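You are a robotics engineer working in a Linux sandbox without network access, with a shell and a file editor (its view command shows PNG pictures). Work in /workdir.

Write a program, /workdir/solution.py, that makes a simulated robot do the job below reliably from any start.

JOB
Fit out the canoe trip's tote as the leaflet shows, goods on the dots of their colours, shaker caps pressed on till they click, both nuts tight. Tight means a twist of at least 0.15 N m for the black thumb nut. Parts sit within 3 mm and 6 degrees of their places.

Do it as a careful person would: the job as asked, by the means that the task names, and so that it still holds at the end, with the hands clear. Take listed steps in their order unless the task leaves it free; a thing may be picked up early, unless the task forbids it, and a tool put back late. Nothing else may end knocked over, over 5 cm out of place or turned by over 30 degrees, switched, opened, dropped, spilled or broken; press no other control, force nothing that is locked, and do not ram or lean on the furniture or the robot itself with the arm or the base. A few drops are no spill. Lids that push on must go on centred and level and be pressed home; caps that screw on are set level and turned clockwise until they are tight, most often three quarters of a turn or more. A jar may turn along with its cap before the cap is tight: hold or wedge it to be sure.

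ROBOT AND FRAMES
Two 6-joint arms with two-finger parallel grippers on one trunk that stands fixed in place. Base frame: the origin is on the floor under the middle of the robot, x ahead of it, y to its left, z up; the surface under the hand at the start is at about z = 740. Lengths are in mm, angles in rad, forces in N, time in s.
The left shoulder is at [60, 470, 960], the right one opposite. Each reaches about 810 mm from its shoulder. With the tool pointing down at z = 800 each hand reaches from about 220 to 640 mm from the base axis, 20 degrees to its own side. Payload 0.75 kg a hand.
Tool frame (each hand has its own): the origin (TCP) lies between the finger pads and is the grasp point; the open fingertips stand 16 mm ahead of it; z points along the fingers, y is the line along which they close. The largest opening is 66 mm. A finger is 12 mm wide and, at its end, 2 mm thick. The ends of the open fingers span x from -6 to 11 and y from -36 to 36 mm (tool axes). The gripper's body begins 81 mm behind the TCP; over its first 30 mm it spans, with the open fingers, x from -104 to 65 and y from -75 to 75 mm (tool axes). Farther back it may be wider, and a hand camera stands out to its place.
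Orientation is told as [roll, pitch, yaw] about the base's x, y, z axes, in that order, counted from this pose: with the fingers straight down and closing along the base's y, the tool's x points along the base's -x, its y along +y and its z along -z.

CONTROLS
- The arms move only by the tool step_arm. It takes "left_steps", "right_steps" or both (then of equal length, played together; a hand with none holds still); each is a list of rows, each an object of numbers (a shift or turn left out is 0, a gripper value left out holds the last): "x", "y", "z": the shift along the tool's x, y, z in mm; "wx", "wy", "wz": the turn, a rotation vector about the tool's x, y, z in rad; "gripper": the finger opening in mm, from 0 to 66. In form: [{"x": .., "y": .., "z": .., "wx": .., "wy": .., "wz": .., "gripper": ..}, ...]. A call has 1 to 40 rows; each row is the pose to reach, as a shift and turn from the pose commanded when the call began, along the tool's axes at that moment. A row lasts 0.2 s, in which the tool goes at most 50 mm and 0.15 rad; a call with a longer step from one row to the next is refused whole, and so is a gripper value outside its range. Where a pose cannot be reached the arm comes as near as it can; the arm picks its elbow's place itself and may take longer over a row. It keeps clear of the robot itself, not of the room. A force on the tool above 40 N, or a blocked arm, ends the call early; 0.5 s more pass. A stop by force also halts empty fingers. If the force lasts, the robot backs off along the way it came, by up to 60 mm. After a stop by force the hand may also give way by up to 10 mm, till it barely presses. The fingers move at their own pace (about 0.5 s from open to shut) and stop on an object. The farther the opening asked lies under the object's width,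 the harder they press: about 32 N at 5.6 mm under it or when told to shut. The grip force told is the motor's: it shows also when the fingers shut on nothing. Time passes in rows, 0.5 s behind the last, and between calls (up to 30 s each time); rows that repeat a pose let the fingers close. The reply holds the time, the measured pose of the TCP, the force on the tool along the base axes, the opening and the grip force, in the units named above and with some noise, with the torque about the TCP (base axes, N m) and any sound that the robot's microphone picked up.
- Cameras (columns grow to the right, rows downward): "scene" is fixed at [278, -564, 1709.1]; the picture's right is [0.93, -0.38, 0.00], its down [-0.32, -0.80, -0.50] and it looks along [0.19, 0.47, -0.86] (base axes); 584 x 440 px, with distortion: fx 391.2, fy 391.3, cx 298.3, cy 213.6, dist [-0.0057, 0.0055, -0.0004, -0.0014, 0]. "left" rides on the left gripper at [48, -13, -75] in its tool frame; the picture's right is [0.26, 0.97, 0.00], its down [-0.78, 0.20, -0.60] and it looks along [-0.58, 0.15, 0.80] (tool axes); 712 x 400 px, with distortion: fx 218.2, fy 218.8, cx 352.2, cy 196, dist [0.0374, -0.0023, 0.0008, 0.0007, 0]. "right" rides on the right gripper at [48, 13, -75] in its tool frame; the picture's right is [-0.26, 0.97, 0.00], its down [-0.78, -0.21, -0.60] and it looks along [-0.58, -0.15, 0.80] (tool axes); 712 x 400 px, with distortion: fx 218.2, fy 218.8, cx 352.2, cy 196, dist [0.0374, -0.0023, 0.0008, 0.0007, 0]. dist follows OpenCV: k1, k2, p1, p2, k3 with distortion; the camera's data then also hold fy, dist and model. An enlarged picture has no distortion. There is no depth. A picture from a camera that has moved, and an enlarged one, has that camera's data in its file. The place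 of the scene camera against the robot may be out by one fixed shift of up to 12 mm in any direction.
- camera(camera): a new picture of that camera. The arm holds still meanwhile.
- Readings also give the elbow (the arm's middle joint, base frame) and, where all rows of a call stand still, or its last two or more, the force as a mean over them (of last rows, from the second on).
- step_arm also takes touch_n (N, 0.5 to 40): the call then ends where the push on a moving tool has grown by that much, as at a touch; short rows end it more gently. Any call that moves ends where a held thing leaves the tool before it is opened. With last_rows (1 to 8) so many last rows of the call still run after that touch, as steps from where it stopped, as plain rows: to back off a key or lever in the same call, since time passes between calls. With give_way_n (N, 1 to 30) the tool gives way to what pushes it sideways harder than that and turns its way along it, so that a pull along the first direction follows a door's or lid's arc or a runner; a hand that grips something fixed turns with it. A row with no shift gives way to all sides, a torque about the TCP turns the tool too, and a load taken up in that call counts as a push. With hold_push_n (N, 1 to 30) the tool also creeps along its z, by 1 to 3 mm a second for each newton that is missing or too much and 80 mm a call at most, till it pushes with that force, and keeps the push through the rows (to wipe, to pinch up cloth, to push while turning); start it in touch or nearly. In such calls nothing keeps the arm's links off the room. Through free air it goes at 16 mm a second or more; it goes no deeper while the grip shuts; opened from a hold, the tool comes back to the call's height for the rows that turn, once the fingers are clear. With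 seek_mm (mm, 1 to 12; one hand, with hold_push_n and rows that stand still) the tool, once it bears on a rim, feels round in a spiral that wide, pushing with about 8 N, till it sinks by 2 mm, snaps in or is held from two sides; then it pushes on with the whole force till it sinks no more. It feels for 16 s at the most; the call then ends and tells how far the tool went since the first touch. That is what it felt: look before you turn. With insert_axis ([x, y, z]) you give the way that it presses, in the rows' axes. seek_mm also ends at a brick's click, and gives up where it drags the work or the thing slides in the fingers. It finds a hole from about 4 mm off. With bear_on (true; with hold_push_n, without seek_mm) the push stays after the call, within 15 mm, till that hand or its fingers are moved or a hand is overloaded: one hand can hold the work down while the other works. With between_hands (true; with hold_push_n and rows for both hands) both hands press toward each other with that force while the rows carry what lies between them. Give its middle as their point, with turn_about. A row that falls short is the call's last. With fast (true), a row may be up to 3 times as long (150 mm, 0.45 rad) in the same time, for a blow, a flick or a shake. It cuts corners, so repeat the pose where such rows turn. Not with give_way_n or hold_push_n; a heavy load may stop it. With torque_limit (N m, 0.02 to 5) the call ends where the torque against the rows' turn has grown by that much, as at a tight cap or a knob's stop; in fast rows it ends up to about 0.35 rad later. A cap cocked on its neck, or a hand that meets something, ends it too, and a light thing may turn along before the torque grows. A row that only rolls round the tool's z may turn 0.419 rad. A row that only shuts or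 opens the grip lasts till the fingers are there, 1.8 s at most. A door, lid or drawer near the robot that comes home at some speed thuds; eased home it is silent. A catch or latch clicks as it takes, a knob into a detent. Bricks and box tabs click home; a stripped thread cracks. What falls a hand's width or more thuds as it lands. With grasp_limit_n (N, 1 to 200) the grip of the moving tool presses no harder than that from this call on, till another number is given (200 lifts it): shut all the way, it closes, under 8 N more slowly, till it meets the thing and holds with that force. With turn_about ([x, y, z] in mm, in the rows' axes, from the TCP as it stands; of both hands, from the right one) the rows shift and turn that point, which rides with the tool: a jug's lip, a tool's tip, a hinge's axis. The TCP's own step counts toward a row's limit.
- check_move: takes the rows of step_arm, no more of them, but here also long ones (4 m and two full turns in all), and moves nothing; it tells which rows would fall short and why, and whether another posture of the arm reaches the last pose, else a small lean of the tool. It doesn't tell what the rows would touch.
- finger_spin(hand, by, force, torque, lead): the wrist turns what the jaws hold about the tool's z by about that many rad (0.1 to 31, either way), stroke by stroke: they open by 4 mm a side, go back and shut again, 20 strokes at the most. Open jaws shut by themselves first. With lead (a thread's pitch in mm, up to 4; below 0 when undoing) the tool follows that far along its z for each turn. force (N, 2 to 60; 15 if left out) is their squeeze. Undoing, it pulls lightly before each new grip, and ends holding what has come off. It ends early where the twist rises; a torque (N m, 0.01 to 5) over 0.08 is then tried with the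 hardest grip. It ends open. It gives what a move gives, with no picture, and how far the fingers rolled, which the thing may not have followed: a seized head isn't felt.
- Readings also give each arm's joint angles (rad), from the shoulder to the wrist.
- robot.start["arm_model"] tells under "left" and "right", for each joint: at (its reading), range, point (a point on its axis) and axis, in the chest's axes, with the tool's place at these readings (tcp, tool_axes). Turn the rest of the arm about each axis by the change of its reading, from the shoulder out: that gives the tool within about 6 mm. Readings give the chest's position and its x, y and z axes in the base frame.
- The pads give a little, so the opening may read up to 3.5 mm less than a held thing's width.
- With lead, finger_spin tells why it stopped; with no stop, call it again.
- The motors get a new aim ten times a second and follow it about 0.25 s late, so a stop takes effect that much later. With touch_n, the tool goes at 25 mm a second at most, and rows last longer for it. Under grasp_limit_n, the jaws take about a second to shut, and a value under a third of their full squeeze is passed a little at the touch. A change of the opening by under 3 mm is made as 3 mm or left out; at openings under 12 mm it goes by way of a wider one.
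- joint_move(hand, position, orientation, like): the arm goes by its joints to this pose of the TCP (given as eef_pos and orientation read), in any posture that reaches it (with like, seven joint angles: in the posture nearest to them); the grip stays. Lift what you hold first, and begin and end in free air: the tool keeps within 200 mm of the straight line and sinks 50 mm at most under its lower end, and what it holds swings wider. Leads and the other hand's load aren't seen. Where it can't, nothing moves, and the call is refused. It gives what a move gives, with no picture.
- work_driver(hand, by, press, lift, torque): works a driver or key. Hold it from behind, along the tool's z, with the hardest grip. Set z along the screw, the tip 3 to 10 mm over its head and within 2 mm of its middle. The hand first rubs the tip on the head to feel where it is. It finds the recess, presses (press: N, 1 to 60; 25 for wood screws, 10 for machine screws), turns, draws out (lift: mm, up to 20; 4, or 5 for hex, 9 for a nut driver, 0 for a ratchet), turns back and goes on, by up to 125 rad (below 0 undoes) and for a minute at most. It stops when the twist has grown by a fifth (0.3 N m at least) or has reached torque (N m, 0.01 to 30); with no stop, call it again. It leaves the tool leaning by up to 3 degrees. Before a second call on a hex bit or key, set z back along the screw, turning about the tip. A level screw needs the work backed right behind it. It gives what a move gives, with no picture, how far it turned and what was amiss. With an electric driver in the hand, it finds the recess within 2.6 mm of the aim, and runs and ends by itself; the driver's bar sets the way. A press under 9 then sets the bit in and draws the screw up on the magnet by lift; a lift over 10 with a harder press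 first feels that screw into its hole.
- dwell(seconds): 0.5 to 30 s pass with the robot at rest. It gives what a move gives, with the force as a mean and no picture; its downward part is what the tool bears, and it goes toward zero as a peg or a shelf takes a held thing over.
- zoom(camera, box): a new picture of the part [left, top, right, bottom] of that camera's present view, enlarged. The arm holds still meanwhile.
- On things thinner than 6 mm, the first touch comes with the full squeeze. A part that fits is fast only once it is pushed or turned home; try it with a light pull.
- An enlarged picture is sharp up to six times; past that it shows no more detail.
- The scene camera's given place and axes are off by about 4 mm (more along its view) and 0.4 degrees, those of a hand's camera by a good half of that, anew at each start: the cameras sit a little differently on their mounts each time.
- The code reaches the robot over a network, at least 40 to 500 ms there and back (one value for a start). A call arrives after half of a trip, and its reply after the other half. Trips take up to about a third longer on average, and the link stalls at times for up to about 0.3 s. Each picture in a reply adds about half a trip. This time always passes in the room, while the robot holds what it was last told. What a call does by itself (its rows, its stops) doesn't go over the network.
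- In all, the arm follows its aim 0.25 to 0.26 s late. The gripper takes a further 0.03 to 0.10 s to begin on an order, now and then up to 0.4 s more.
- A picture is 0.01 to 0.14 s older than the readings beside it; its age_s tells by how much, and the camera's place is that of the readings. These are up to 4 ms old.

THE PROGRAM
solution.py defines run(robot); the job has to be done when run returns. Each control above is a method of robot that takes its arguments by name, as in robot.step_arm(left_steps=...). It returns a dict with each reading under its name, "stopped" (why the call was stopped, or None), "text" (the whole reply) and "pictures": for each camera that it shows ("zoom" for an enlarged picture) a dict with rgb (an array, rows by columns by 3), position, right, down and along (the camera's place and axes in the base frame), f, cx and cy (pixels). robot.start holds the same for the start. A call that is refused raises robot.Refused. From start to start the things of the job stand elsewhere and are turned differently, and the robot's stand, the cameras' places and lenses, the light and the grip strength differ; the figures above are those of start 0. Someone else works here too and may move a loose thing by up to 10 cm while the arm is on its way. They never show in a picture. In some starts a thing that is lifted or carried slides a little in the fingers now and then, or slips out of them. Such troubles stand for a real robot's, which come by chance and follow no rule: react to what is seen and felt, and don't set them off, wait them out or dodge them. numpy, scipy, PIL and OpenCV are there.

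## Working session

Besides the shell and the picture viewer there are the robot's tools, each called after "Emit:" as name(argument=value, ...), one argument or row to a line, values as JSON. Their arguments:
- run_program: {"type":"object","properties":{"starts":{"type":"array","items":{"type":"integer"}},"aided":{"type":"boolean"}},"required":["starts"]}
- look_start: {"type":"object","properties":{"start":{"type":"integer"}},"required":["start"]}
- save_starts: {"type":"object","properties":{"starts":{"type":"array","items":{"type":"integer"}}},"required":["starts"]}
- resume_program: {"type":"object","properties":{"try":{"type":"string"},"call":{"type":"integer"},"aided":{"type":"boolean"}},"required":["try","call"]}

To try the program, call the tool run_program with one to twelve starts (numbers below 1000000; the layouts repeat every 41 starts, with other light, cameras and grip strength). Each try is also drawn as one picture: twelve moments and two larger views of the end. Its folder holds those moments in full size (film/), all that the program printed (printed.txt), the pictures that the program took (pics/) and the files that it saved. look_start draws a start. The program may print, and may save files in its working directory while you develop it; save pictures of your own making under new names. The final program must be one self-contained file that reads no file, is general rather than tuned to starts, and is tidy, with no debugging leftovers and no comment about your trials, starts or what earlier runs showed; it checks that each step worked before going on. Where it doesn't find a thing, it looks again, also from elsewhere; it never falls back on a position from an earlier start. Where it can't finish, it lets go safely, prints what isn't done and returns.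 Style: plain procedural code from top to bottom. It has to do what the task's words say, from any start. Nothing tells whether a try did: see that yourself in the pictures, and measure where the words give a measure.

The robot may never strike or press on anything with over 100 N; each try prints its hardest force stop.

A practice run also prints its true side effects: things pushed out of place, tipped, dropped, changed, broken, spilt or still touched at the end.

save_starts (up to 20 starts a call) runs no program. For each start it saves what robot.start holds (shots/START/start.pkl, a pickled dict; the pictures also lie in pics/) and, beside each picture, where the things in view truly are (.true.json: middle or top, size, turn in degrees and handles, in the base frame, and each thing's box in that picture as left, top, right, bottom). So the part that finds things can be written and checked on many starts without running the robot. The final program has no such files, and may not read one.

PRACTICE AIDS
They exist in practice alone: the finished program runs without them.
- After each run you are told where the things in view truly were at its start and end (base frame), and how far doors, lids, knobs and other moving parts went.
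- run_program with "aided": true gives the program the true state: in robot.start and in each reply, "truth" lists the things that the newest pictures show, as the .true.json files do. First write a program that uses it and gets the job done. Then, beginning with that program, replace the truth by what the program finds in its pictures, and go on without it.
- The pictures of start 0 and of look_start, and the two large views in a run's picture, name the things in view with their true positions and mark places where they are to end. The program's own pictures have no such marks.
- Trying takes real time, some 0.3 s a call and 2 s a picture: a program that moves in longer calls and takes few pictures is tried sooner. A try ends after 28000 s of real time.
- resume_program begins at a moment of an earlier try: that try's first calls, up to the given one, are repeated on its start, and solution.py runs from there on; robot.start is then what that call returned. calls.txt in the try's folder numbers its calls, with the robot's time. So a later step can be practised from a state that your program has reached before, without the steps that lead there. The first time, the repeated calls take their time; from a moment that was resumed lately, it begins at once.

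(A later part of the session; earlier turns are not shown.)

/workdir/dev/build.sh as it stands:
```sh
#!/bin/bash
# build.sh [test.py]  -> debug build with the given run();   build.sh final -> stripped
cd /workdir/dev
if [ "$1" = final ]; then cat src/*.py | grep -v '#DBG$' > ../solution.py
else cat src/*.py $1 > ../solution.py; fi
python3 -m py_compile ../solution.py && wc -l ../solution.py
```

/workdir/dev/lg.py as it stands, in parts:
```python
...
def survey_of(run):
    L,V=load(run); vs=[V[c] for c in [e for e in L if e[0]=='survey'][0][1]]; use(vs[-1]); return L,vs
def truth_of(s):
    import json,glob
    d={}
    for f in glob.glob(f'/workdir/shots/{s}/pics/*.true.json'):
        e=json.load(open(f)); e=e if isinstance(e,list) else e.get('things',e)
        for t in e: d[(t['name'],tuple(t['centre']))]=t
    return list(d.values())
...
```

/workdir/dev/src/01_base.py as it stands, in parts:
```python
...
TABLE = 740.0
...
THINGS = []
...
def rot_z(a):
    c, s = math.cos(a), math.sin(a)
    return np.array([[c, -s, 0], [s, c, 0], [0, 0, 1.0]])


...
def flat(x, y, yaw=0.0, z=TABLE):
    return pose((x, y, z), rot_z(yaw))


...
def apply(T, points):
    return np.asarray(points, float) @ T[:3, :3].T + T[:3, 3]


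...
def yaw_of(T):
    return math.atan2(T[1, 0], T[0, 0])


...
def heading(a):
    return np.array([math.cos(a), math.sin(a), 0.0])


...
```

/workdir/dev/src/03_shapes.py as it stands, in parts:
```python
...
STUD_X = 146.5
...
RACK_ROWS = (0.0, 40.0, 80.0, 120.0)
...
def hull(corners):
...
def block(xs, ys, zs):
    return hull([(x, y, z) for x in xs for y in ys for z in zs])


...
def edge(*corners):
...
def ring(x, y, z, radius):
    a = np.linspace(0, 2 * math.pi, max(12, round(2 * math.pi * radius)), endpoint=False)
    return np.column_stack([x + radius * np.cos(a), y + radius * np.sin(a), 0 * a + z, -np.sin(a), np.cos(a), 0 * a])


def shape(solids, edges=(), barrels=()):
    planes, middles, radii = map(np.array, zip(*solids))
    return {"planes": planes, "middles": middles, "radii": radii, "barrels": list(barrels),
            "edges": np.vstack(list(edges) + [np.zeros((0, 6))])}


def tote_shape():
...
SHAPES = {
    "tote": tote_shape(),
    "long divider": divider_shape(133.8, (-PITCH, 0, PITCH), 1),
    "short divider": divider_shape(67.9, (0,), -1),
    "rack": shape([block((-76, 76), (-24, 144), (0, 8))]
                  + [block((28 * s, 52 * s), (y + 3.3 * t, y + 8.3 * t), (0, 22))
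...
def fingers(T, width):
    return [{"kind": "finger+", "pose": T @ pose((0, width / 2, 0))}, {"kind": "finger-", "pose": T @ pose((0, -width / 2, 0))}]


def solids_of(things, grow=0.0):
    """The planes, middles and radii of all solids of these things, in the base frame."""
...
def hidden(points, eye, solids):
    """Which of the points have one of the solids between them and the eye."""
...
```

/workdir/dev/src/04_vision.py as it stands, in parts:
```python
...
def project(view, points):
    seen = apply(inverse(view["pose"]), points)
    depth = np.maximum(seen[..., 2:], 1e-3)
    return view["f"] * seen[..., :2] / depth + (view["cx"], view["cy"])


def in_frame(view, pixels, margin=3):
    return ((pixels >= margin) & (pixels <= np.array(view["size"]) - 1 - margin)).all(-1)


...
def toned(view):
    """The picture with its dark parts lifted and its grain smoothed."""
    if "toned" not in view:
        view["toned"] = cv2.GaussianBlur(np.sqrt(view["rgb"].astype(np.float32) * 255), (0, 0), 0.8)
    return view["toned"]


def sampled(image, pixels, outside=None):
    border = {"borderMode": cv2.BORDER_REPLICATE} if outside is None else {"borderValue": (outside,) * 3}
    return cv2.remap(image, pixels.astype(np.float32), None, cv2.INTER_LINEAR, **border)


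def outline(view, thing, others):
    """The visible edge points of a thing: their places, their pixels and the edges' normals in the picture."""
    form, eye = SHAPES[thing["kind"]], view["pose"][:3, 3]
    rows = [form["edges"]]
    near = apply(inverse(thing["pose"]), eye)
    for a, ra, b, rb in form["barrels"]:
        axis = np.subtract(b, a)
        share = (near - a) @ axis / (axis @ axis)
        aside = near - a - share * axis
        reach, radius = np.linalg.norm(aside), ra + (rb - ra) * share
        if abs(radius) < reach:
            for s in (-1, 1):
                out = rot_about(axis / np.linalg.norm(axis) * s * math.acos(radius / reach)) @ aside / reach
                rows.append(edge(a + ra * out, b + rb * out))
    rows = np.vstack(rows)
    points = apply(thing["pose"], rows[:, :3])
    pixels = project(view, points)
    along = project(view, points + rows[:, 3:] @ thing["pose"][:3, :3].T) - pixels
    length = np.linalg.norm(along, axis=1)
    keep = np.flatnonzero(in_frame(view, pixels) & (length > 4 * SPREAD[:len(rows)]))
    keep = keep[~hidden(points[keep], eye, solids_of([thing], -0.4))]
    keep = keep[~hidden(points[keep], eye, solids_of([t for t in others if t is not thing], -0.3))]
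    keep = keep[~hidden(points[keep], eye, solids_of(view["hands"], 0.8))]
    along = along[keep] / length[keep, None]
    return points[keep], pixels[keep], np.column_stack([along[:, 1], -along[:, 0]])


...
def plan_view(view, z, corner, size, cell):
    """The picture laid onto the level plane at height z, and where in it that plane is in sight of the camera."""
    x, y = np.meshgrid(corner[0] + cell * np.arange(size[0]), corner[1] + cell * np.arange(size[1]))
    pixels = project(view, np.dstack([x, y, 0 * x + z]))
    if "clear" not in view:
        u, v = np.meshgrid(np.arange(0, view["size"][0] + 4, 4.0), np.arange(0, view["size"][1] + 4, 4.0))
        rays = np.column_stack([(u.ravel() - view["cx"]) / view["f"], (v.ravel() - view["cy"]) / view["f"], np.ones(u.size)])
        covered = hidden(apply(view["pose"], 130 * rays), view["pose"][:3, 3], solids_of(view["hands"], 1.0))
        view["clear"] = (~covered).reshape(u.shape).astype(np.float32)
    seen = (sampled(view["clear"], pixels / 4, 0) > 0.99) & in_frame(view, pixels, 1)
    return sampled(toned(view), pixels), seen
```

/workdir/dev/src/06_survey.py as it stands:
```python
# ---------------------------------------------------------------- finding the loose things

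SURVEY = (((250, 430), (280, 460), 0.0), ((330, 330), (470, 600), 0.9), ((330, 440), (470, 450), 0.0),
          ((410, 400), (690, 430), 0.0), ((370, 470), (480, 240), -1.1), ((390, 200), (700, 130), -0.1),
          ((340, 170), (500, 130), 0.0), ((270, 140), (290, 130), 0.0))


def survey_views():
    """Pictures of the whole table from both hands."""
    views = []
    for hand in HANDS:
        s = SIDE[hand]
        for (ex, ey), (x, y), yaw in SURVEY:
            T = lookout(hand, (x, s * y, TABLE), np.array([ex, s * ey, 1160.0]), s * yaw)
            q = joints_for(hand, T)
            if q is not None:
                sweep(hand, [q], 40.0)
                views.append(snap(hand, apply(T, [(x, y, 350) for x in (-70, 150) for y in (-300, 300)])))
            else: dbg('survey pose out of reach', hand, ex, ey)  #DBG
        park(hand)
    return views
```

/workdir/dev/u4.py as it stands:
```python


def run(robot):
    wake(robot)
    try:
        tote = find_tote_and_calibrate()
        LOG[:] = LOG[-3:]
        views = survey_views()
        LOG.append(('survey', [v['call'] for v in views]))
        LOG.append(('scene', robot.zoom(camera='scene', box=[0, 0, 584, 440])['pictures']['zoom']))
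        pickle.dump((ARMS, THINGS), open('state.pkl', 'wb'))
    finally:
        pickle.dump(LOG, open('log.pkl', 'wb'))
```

View /workdir/pics/a.png

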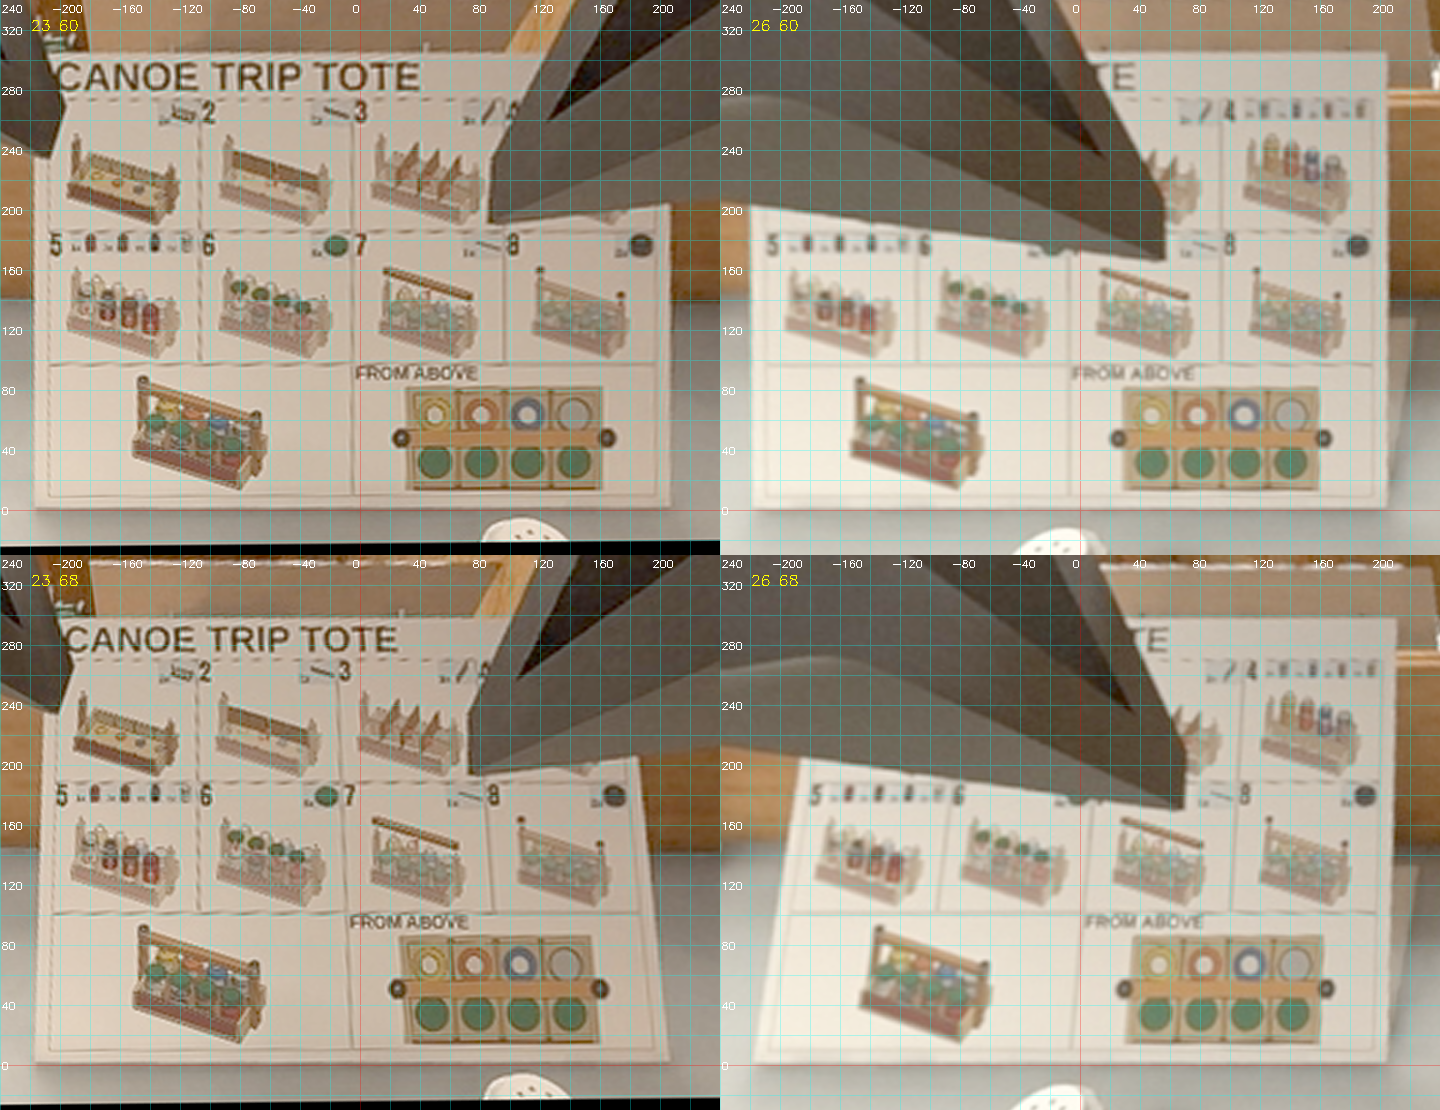

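```bash
cd /workdir/dev; python3 - <<'EOF'
p='src/03_shapes.py'; s=open(p).read()
s=s.replace('''    "tote": tote_shape(),
''','''    "table": shape([block((0, 690), (-650, 650), (-40, 0))], [edge((350, 650, 0), (0, 650, 0), (0, -650, 0), (350, -650, 0))]),
    "leaflet": shape([hull([(x, y, z) for y in (-212, 212) for x, z in ((0, 0), (152, 263), (200, 0))])],
                     [edge((0, -212, 0), (0, 212, 0)), edge((48.5, -202, 84), (48.5, 202, 84))]),
    "tote": tote_shape(),
''')
open(p,'w').write(s)
p='src/06_survey.py'; s=open(p).read()
s+='''CELL = 2.0
AREA = ((170.0, -760.0), (350, 760))
PATTERNS = {
    "table": {0: SHAPES["table"]["edges"]},
    "leaflet": {0: edge((0, -212, 0), (0, 212, 0)), 84: edge((48.5, -202, 0), (48.5, 202, 0))},
    "rack": {68: np.vstack([edge((-half, y + d, 0), (half, y + d, 0)) for y, half in zip(RACK_ROWS, (134, 68, 68, 68))
                            for d in (-2.5, 2.5)])},
    "bar": {14: np.vstack([edge((-134, y, 0), (134, y, 0)) for y in (-11, 11)]
                          + [ring(x, 0, 0, r) for x in (-STUD_X, STUD_X) for r in (13, 13, 4, 4)])},
    "nut": {14: np.vstack([ring(0, 0, 0, 13.5), ring(0, 0, 0, 3.5)])},
    "cap": {14: ring(0, 0, 0, 23.2)},
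    "shaker": {74: ring(0, 0, 0, 23.9), 84: ring(0, 0, 0, 18)},
    "flask": {88: ring(0, 0, 0, 24.3), 114: ring(0, 0, 0, 13.2)},
    "tin": {95: ring(0, 0, 0, 22.6)},
}


def edge_map(views, z, area):
    """Where the views agree on an edge in the plane z over the table, as twice its angle in a complex number."""
    total, count = 0, 0.7
    for view in views:
        image, seen = plan_view(view, TABLE + z, *area, CELL)
        slope = (cv2.Sobel(image, -1, 1, 0) + 1j * cv2.Sobel(image, -1, 0, 1)) / 8
        doubled = (slope ** 2).sum(2)
        seen = cv2.erode(seen.astype(np.uint8), np.ones((3, 3)))
        total, count = total + seen * doubled / (np.abs(doubled) + 3.0 ** 2), count + seen
    return (total / count).astype(np.complex64)


def matches(maps, views, area, kind, yaws, count):
    """The best few level poses for a kind of thing, by how well its pattern of edges lies on the maps."""
    best, turn = -1.0, 0.0
    for yaw in yaws:
        score = 0.0
        for z, rows in PATTERNS[kind].items():
            if z not in maps:
                maps[z] = edge_map(views, z, area)
            points, along = rows[:, :3] @ rot_z(yaw).T / CELL, rows[:, 3:] @ rot_z(yaw).T
            half = np.abs(points[:, :2]).max(0).astype(int) + 2
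            doubled = -(along[:, 0] + 1j * along[:, 1]) ** 2 / len(rows) / len(PATTERNS[kind])
            for part in (np.real, np.imag):
                kernel = np.zeros(2 * half[::-1] + 1, np.float32)
                np.add.at(kernel, tuple((np.rint(points[:, :2]).astype(int) + half).T[::-1]), part(doubled))
                score = score + cv2.filter2D(part(maps[z]).copy(), -1, kernel, borderType=cv2.BORDER_CONSTANT)
        best, turn = np.maximum(best, score), np.where(score > best, yaw, turn)
    peaks = np.argwhere(best == cv2.dilate(best, np.ones((15, 15))))
    peaks = peaks[np.argsort(-best[tuple(peaks.T)])[:count]]
    return [(best[j, i], flat(area[0][0] + CELL * i, area[0][1] + CELL * j, turn[j, i])) for j, i in peaks]


def colour_of(thing, views):
    """The colour of a round thing, as the logarithm of its ratio to the table's around it."""
    heights, radius = {"nut": ((12,), 9), "cap": ((14,), 15), "flask": ((25, 45, 93), 24)}.get(thing["kind"], ((15, 30, 42), 23.9))
    turns = np.arange(24) * math.pi / 12
    points = apply(thing["pose"], [(*((20 if z == 93 else radius) * heading(a))[:2], z) for z in heights for a in turns])
    around = apply(thing["pose"], [r * heading(a) for r in (45, 70, 95) for a in turns])
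    solids, ratios = solids_of([t for t in THINGS if t is not thing] + [thing], -0.5), []
    for view in views:
        colours = []
        for places in (points, around):
            pixels = project(view, places)
            keep = in_frame(view, pixels) & ~hidden(places, view["pose"][:3, 3], solids) & ~covered(view, places)
            colours.append(2 * np.log(sampled(toned(view), pixels[keep][None])[0] + 8) if keep.sum() > 5 else None)
        if colours[0] is not None and colours[1] is not None:
            ratios.extend(colours[0] - np.median(colours[1], axis=0))
    return np.median(ratios, axis=0) if ratios else np.full(3, 9.0)


def best_views(thing, views, count):
    return sorted(views, key=lambda view: -len(outline(view, thing, THINGS)[0]))[:count]


'''
open(p,'w').write(s)
p='src/04_vision.py'; s=open(p).read()
s=s.replace('''def outline(view, thing, others):''','''def covered(view, points):
    """Which of the points lie behind the robot's fingers."""
    return hidden(points, view["pose"][:3, 3], solids_of(view["hands"], 0.8))


def outline(view, thing, others):''')
s=s.replace('''    keep = keep[~hidden(points[keep], eye, solids_of(view["hands"], 0.8))]
''','''    keep = keep[~covered(view, points[keep])]
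''')
s=s.replace('''        covered = hidden(apply(view["pose"], 130 * rays), view["pose"][:3, 3], solids_of(view["hands"], 1.0))
        view["clear"] = (~covered).reshape(u.shape).astype(np.float32)''','''        view["clear"] = (~covered(view, apply(view["pose"], 130 * rays))).reshape(u.shape).astype(np.float32)''')
open(p,'w').write(s)
EOF
./build.sh u4.py; cat > sv1.py <<'EOF'
from lg import *
import time
for s in map(int,sys.argv[1:]):
    L,vs=survey_of(f'014_start{s}'); tr=truth_of(s); maps={}
    t0=time.time(); print('start',s)
    for kind,yaws,n in (('table',np.radians(np.arange(-2,2.1,0.25)),2),('leaflet',np.radians(np.arange(-20,21,1)),2),('rack',np.radians(np.arange(-6,6.1,1)),2),('bar',np.radians(np.arange(0,180,1.5)),2),('nut',[0],5),('cap',[0],7),('shaker',[0],7),('flask',[0],6),('tin',[0],4)):
        m=matches(maps,vs,AREA,kind,yaws,n); out=[]
        for sc,T in m:
            near=min(tr,key=lambda t:np.hypot(*(np.array(t['centre'][:2])-T[:2,3]))); d=np.hypot(*(np.array(near['centre'][:2])-T[:2,3]))
            out.append(f"{sc:.2f}:"+(near['name'].split()[0][:4] if d<20 else f"({T[0,3]:.0f},{T[1,3]:.0f})")+(f"/{np.degrees(yaw_of(T)):.1f}" if len(yaws)>1 else ''))
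        print('  ',kind,' '.join(out))
    print('  t',round(time.time()-t0,1))
EOF
python3 -W ignore sv1.py 0 2 5 6 9
```

```text
1018 ../solution.py
start 0
   table 0.74:(258,-2)/-1.0 0.55:(258,22)/-1.0
   leaflet 0.73:(716,-24)/0.0 0.58:(258,-28)/-1.0
   rack 0.76:long/0.0 0.53:(470,176)/0.0
   bar 0.68:carr/87.0 0.40:(328,-88)/88.5
   nut 0.71:(562,134) 0.65:(354,454) 0.56:(326,-166) 0.54:(338,128) 0.45:(476,-74)
   cap 0.76:(390,-466) 0.73:shak 0.70:shak 0.63:(692,-334) 0.50:(350,446) 0.48:(554,134) 0.44:cinn
   shaker 0.75:chil 0.73:salt 0.72:cinn 0.60:pepp 0.41:oil 0.39:(310,-318) 0.36:soap
   flask 0.72:soap 0.70:syru 0.63:oil 0.34:(514,-476) 0.29:(374,-92) 0.26:chil
   tin 0.74:matc 0.49:(514,-476) 0.48:soap 0.46:oil
  t 7.2
start 2
   table 0.72:(218,46)/0.0 0.50:(218,92)/0.0
   leaflet 0.69:(686,140)/0.0 0.54:(180,-378)/0.0
   rack 0.73:long/0.0 0.52:(426,228)/0.0
   bar 0.69:carr/94.5 0.52:(272,136)/94.5
   nut 0.67:(384,526) 0.59:(260,284) 0.58:(286,-68) 0.56:(264,224) 0.47:(474,88)
   cap 0.72:(392,-438) 0.68:shak 0.63:shak 0.61:(632,-286) 0.55:(380,518) 0.40:(256,280) 0.37:pepp
   shaker 0.70:chil 0.68:pepp 0.62:salt 0.59:cinn 0.38:syru 0.35:(382,-392) 0.35:(368,-438)
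   flask 0.73:oil 0.69:soap 0.64:syru 0.42:chil 0.33:pepp 0.32:shak
   tin 0.75:matc 0.52:pepp 0.52:oil 0.49:syru
  t 7.4
start 5
   table 0.70:(208,50)/-0.2 0.51:(208,92)/-0.2
   leaflet 0.70:(652,96)/12.0 0.49:(302,14)/-2.0
   rack 0.73:long/0.0 0.51:(414,230)/-1.0
   bar 0.66:carr/88.5 0.42:(284,-16)/88.5
   nut 0.70:(534,226) 0.62:(256,530) 0.58:(290,188) 0.52:(280,-106) 0.48:(396,48)
   cap 0.76:(650,-308) 0.72:shak 0.67:shak 0.64:(254,-250) 0.49:(254,520) 0.41:chil 0.38:cinn
   shaker 0.74:chil 0.71:salt 0.69:cinn 0.63:pepp 0.43:syru 0.38:shak 0.36:oil
   flask 0.72:syru 0.69:oil 0.63:soap 0.35:salt 0.26:chil 0.26:(256,500)
   tin 0.78:matc 0.51:syru 0.48:oil 0.43:chil
  t 6.9
start 6
   table 0.78:(314,48)/-0.8 0.54:(316,94)/-0.8
   leaflet 0.59:(792,-50)/3.0 0.56:(314,8)/-1.0
   rack 0.76:long/-1.0 0.53:(524,224)/-1.0
   bar 0.56:carr/102.0 0.33:(528,74)/105.0
   nut 0.72:(374,400) 0.64:(702,354) 0.59:(362,170) 0.56:(638,52) 0.51:(420,-118)
   cap 0.75:shak 0.75:(538,-394) 0.70:(354,-432) 0.69:shak 0.57:(690,350) 0.47:(368,392) 0.37:(646,50)
   shaker 0.69:chil 0.67:salt 0.62:pepp 0.59:cinn 0.33:(442,-360) 0.33:(340,-384) 0.33:(336,-434)
   flask 0.69:oil 0.61:soap 0.60:syru 0.35:chil 0.32:salt 0.27:(366,340)
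   tin 0.53:matc 0.45:chil 0.42:salt 0.35:(778,-148)
  t 6.9
start 9
   table 0.76:(266,-48)/0.2 0.53:(266,8)/0.2
   leaflet 0.70:(722,-18)/-5.0 0.63:(268,-30)/0.0
   rack 0.75:long/0.0 0.56:shor/1.0
   bar 0.70:carr/91.5 0.43:(338,-92)/91.5
   nut 0.70:(532,400) 0.68:(460,366) 0.59:(342,-196) 0.53:(332,98) 0.45:(458,14)
   cap 0.75:(550,-506) 0.74:(420,-454) 0.72:shak 0.67:shak 0.53:(524,398) 0.40:(336,-426) 0.37:(452,364)
   shaker 0.71:cinn 0.69:salt 0.64:chil 0.59:pepp 0.37:(472,-316) 0.36:(394,-450) 0.35:soap
   flask 0.65:soap 0.64:oil 0.59:syru 0.35:chil 0.28:(430,52) 0.26:matc
   tin 0.76:matc 0.48:soap 0.40:chil 0.36:(464,-314)
  t 7.2
```

```bash
cd /workdir/dev; cat build.sh; wc -l src/*.py; cat src/01_base.py src/02_motion.py
```

```text
#!/bin/bash
# build.sh [test.py]  -> debug build with the given run();   build.sh final -> stripped
cd /workdir/dev
if [ "$1" = final ]; then cat src/*.py | grep -v '#DBG$' > ../solution.py
else cat src/*.py $1 > ../solution.py; fi
python3 -m py_compile ../solution.py && wc -l ../solution.py
  194 src/01_base.py
  137 src/02_motion.py
  180 src/03_shapes.py
  220 src/04_vision.py
  179 src/05_calib.py
   95 src/06_survey.py
 1005 total
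"""Fit out the canoe trip's tote: dividers, goods, shaker caps, carrying bar and thumb nuts.

Poses are 4 x 4 matrices in the base frame, lengths are in mm and angles in rad. A thing is a dict with
its kind, its name and its pose; its frame lies at the middle of its foot, with z up.
"""
import math
import pickle, time, traceback  #DBG

import cv2
import numpy as np
from scipy.optimize import least_squares, linear_sum_assignment
from scipy.spatial import ConvexHull
from scipy.spatial.transform import Rotation

TABLE = 740.0
HANDS = ("left", "right")
SIDE = {"left": 1.0, "right": -1.0}
OTHER = {"left": "right", "right": "left"}
UP = np.array([0.0, 0.0, 1.0])

STATE = {}
ARMS = {}
THINGS = []
LOG = []  #DBG
def dbg(*a):  #DBG
    with open('dbg.txt', 'a') as f: print(f"[{STATE.get('calls', 0)} {STATE.get('time', 0):.0f}s]", *[np.round(v, 2).tolist() if isinstance(v, (np.ndarray, float, np.floating)) else v for v in a], file=f)  #DBG
def six(T): return np.r_[T[:3, 3], np.degrees(turn_of(T))]  #DBG


class Trouble(Exception):
    """A step did not come out as it should."""


# ---------------------------------------------------------------- poses

def rot_x(a):
    c, s = math.cos(a), math.sin(a)
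    return np.array([[1.0, 0, 0], [0, c, -s], [0, s, c]])


def rot_y(a):
    c, s = math.cos(a), math.sin(a)
    return np.array([[c, 0, s], [0, 1.0, 0], [-s, 0, c]])


def rot_z(a):
    c, s = math.cos(a), math.sin(a)
    return np.array([[c, -s, 0], [s, c, 0], [0, 0, 1.0]])


def rot_about(w):
    angle = math.sqrt(w[0] ** 2 + w[1] ** 2 + w[2] ** 2)
    if angle < 1e-15:
        return np.eye(3)
    k = np.array([[0, -w[2], w[1]], [w[2], 0, -w[0]], [-w[1], w[0], 0]]) / angle
    return np.eye(3) + math.sin(angle) * k + (1 - math.cos(angle)) * k @ k


def pose(place=(0, 0, 0), axes=None):
    T = np.eye(4)
    T[:3, 3] = place
    if axes is not None:
        T[:3, :3] = axes
    return T


def flat(x, y, yaw=0.0, z=TABLE):
    return pose((x, y, z), rot_z(yaw))


def inverse(T):
    return pose(-T[:3, :3].T @ T[:3, 3], T[:3, :3].T)


def apply(T, points):
    return np.asarray(points, float) @ T[:3, :3].T + T[:3, 3]


def shifted(T, by):
    return pose(T[:3, 3] + by, T[:3, :3])


def turn_of(T):
    return Rotation.from_matrix(T[:3, :3]).as_rotvec()


def twist_of(T):
    return np.concatenate([T[:3, 3], turn_of(T)])


def twisted(x):
    return pose(x[:3], rot_about(x[3:6]))


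def yaw_of(T):
    return math.atan2(T[1, 0], T[0, 0])


def tilt_of(T):
    return math.acos(min(1.0, max(-1.0, T[2, 2])))


def wrapped(a):
    return (a + math.pi) % (2 * math.pi) - math.pi


def heading(a):
    return np.array([math.cos(a), math.sin(a), 0.0])


def between(A, B, t):
    return pose(A[:3, 3] + t * (B[:3, 3] - A[:3, 3]), A[:3, :3] @ rot_about(t * turn_of(inverse(A) @ B)))


def pointing_down(yaw, lean=0.0):
    """Tool axes with the camera looking toward yaw, and the fingers leaning that way by lean."""
    return rot_z(yaw) @ rot_y(math.pi - lean)


# ---------------------------------------------------------------- kinematics

UPPER_ARM = np.array([60.0, 0.0, 300.0])
FOREARM = 300.0
WRIST_TO_TCP = 200.0
SHOULDER = {hand: np.array([60.0, 470.0 * SIDE[hand], 960.0]) for hand in HANDS}
JOINT_LOW = np.array([-2.9, -1.7, 0.5, -2.2, 0.2, -2.92])
JOINT_HIGH = np.array([2.9, 1.15, 2.75, 2.2, 2.12, 2.92])
MOUNT = {hand: pose((47.72, -12.63 * SIDE[hand], -75.0),
                    rot_z(-math.pi / 2 - 0.2587 * SIDE[hand]) @ rot_x(0.6395) @ rot_z(math.pi)) for hand in HANDS}


def links(hand, q):
    """The elbow, the wrist and the tool pose at these six joint angles."""
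    way = -SIDE[hand]
    axes = rot_z(way * q[0]) @ rot_y(q[1])
    elbow = SHOULDER[hand] + axes @ UPPER_ARM
    axes = axes @ rot_y(q[2])
    wrist = elbow + FOREARM * axes[:, 2]
    axes = axes @ rot_z(way * q[3]) @ rot_y(q[4]) @ rot_z(way * q[5])
    return elbow, wrist, pose(wrist + WRIST_TO_TCP * axes[:, 2], axes)


def forward(hand, q):
    return links(hand, q)[2]


def backward(hand, T):
    """The joint angles, elbow up, for a tool pose; beyond its reach the arm is taken as stretched."""
    way = -SIDE[hand]
    x, y, z = T[:3, 3] - WRIST_TO_TCP * T[:3, 2] - SHOULDER[hand]
    upper, crook = math.hypot(UPPER_ARM[0], UPPER_ARM[2]), math.atan2(UPPER_ARM[0], UPPER_ARM[2])
    bend = math.acos(min(1.0, max(-1.0, (x * x + y * y + z * z - upper ** 2 - FOREARM ** 2) / (2 * upper * FOREARM))))
    swing = math.atan2(y, x)
    lift = (math.atan2(math.hypot(x, y), z) - crook
            - math.atan2(FOREARM * math.sin(bend), upper + FOREARM * math.cos(bend)))
    W = (rot_z(swing) @ rot_y(lift + bend + crook)).T @ T[:3, :3]
    return np.array([way * swing, lift, bend + crook, way * math.atan2(W[1, 2], W[0, 2]),
                     math.acos(min(1.0, max(-1.0, W[2, 2]))), way * math.atan2(W[2, 1], -W[2, 0])])


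def joint_errors(q, trim):
    """How far the links truly stand from the motors' readings: offsets, sag under their weight and gearing."""
    fore = q[1] + q[2]
    on_wrist = 0.7 * (math.sin(fore) * math.cos(q[4]) + math.cos(fore) * math.sin(q[4]) * math.cos(q[3]))
    on_elbow = 3.7 * math.sin(fore) + on_wrist
    on_shoulder = 6.4 * math.sin(q[1] + 0.2) + on_elbow
    on_roll = -0.7 * math.sin(fore) * math.sin(q[4]) * math.sin(q[3])
    load = np.array([0.0, on_shoulder - 7, on_elbow - 3.5, on_roll, on_wrist, 0.0])
    return trim[0:6] + trim[12:18] * load + trim[18:24] * (q - (0.7, 0.4, 1.2, 0.0, 1.3, 0.0))


def true_stand(hand, trim):
    return shifted(twisted(trim[24:30]), SHOULDER[hand]) @ pose(-SHOULDER[hand])


def true_tool(hand, q, trim=None):
    if trim is None:
        return ARMS[hand]["stand"] @ forward(hand, q + joint_errors(q, ARMS[hand]["trim"]))
    return true_stand(hand, trim) @ forward(hand, q + joint_errors(q, trim))


def true_mount(hand, trim=None):
    return MOUNT[hand] @ twisted((ARMS[hand]["trim"] if trim is None else trim)[6:12])


def joints_for(hand, T, spare=0.0):
    """The motor angles that truly put the tool at T, or None where that is out of reach."""
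    real = backward(hand, inverse(ARMS[hand]["stand"]) @ T)
    if real[2] < JOINT_LOW[2] - 0.1:
        return None
    q = real - joint_errors(real - ARMS[hand]["trim"][:6], ARMS[hand]["trim"])
    return q if (q > JOINT_LOW + spare).all() and (q < JOINT_HIGH - spare).all() else None


# ---------------------------------------------------------------- motion

PLAY = np.array([4.5, 12.0, 8.0, 3.0, 4.0, 4.0]) * 1e-3
OPEN = 66.0


def note(reply):
    """Take in the readings of a reply."""
    STATE["text"] = reply["text"]
    STATE['calls'] = STATE.get('calls', -1) + 1; STATE['time'] = reply.get('time_s', STATE.get('time', 0))  #DBG
    if 'truth' in reply: STATE['truth'] = reply['truth']  #DBG
    for hand in HANDS:
        if hand + "_eef_pos" in reply:
            arm = ARMS[hand]
            axes = Rotation.from_euler("xyz", reply[hand + "_orientation"]).as_matrix() @ pointing_down(0.0)
            arm["read"] = pose(reply[hand + "_eef_pos"], axes)
            arm["q"] = backward(hand, pose(arm["read"][:3, 3] + arm["bias"][:3], rot_about(arm["bias"][3:]) @ axes))
            arm["width"] = reply[hand + "_width"]
            arm["force"] = np.array(reply[hand + "_contact_force"])
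            arm["torque"] = np.array(reply[hand + "_wrist_torque"])
    return reply


def wake(robot):
    STATE.clear()
    STATE["robot"] = robot
    THINGS.clear()
    for hand in HANDS:
        ARMS[hand] = {"trim": np.zeros(30), "stand": np.eye(4), "bias": np.zeros(6), "slack": np.zeros(6), "held": None, "looks": 0}
    note(robot.start)
    for arm in ARMS.values():
        arm["aim"] = arm["q"].copy()


def tool(hand):
    return true_tool(hand, ARMS[hand]["q"])


def restart(hand):
    """After a stop, or a move that the robot made by itself, the command lies where the arm is."""
    ARMS[hand].update(aim=ARMS[hand]["q"].copy(), slack=np.zeros(6))


def play_rows(hand, path, pressing=False, grip=None, **options):
    """Send one row for each set of joint angles, leading each joint by the play that its friction takes up."""
    arm = ARMS[hand]
    while len(path):
        start = inverse(forward(hand, arm["aim"] + arm["slack"]))
        aim, slack, rows = arm["aim"], arm["slack"], []
        for q in path[:40]:
            lead = np.clip(slack + 4 * (q - aim), -PLAY, PLAY)
            step = twist_of(start @ forward(hand, q + lead))
            if rows and np.linalg.norm(step[3:]) > 2.6:
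                break
            aim, slack = q, lead
            rows.append(dict(zip(("x", "y", "z", "wx", "wy", "wz"), map(float, step))))
            if grip is not None:
                rows[-1]["gripper"] = float(grip)
        path = path[len(rows):]
        reply = note(STATE["robot"].step_arm(**{hand + "_steps": rows}, **options))
        arm.update(aim=aim if pressing else arm["q"].copy(), slack=slack)
        extra = [l for l in reply['text'].split('\n') if not l.startswith(('time_s', 'left_', 'right_', 'chest')) and 'joints allow' not in l]  #DBG
        if extra: dbg('  !!', hand, extra)  #DBG
        if reply["stopped"] or "out of reach" in reply["text"]:
            restart(hand)
            return False
    return True


def paced(hand, path, pace):
    """Fill in a path of joint angles so that no row is longer than pace, with a gentle start and end."""
    path = np.array([ARMS[hand]["aim"]] + list(path))
    fine = np.concatenate([np.linspace(a, b, 2 + int(np.abs(b - a).max() / 0.05))[1:] for a, b in zip(path, path[1:])])
    fine = np.vstack([path[:1], fine])
    poses = [forward(hand, q) for q in fine]
    steps = [max(np.linalg.norm(b[:3, 3] - a[:3, 3]) / pace, np.linalg.norm(b[:3, :3] - a[:3, :3]) / 1.414 / (pace / 330),
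                 1e-6) for a, b in zip(poses, poses[1:])]
    along = np.concatenate([[0], np.cumsum(steps)])
    count = int(along[-1] + (2.0 if along[-1] > 1 else 1.0))
    weights = np.minimum(1.0, np.minimum(np.arange(count), np.arange(count)[::-1]) * 0.5 + 0.5)
    marks = np.cumsum(weights) / weights.sum() * along[-1]
    return [np.array([np.interp(mark, along, joint) for joint in fine.T]) for mark in marks]


def sweep(hand, path, pace=30.0, **options):
    return play_rows(hand, paced(hand, path, pace), **options)


def line_to(hand, A, B, spacing=10.0):
    """Joint angles along the straight line from A to B, or None where it leaves the arm's reach."""
    count = 1 + int(max(np.linalg.norm(B[:3, 3] - A[:3, 3]), 150 * np.linalg.norm(turn_of(inverse(A) @ B))) / spacing)
    path = [joints_for(hand, between(A, B, (i + 1) / count), -0.07) for i in range(count)]
    if any(q is None for q in path) or any(np.abs(a - b).max() > 1 for a, b in zip(path, path[1:])):
        return None
    return path


def aimed(hand):
    return true_tool(hand, ARMS[hand]["aim"])


def glide(hand, T, pace=15.0, **options):
    """Move the tool along a straight line to T."""
    path = line_to(hand, aimed(hand), T, min(pace, 10.0))
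    if path is None:
        raise Trouble(f"the {hand} hand can't reach along its line")
    return sweep(hand, path, pace, **options)


def set_fingers(hand, width, **options):
    """Open or shut the fingers while the arm keeps its command."""
    note(STATE["robot"].step_arm(**{hand + "_steps": [{"gripper": float(width)}] * 3}, **options))


def settle(hand, T, marks=((0, 0, 0),), within=0.6, way=-UP, run_in=12.0, tries=6):
    """Bring the tool to T so that the marks (tool frame) are right across the way, running in along the way.

    Friction leaves a joint off by an amount that repeats when it comes from the same side, so every try
    backs off and comes in again, with the miss of the last one taken out.
    """
    arm = ARMS[hand]
    goal, before = joints_for(hand, T, -0.07), joints_for(hand, shifted(T, -run_in * way), -0.15)
    if goal is None or before is None:
        raise Trouble(f"the {hand} hand can't reach its place")
    travel = np.where(np.abs(goal - before) < 0.008, np.copysign(0.008, goal - before), goal - before)
    for attempt in range(tries):
        rows = paced(hand, [goal - travel], 15.0) + [goal - travel * t for t in (1.0, 0.6, 0.25, 0.0)]
        if not play_rows(hand, rows):
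            raise Trouble(f"the {hand} hand met something")
        miss = apply(tool(hand), marks) - apply(T, marks)
        along = miss @ way
        across = np.linalg.norm(miss - np.outer(along, way), axis=1).max()
        if across < within * (1 + 0.15 * attempt) and np.abs(along).max() < 1.0 + within:
            break
    dbg('    settle', hand, attempt + 1, across, along)  #DBG
```

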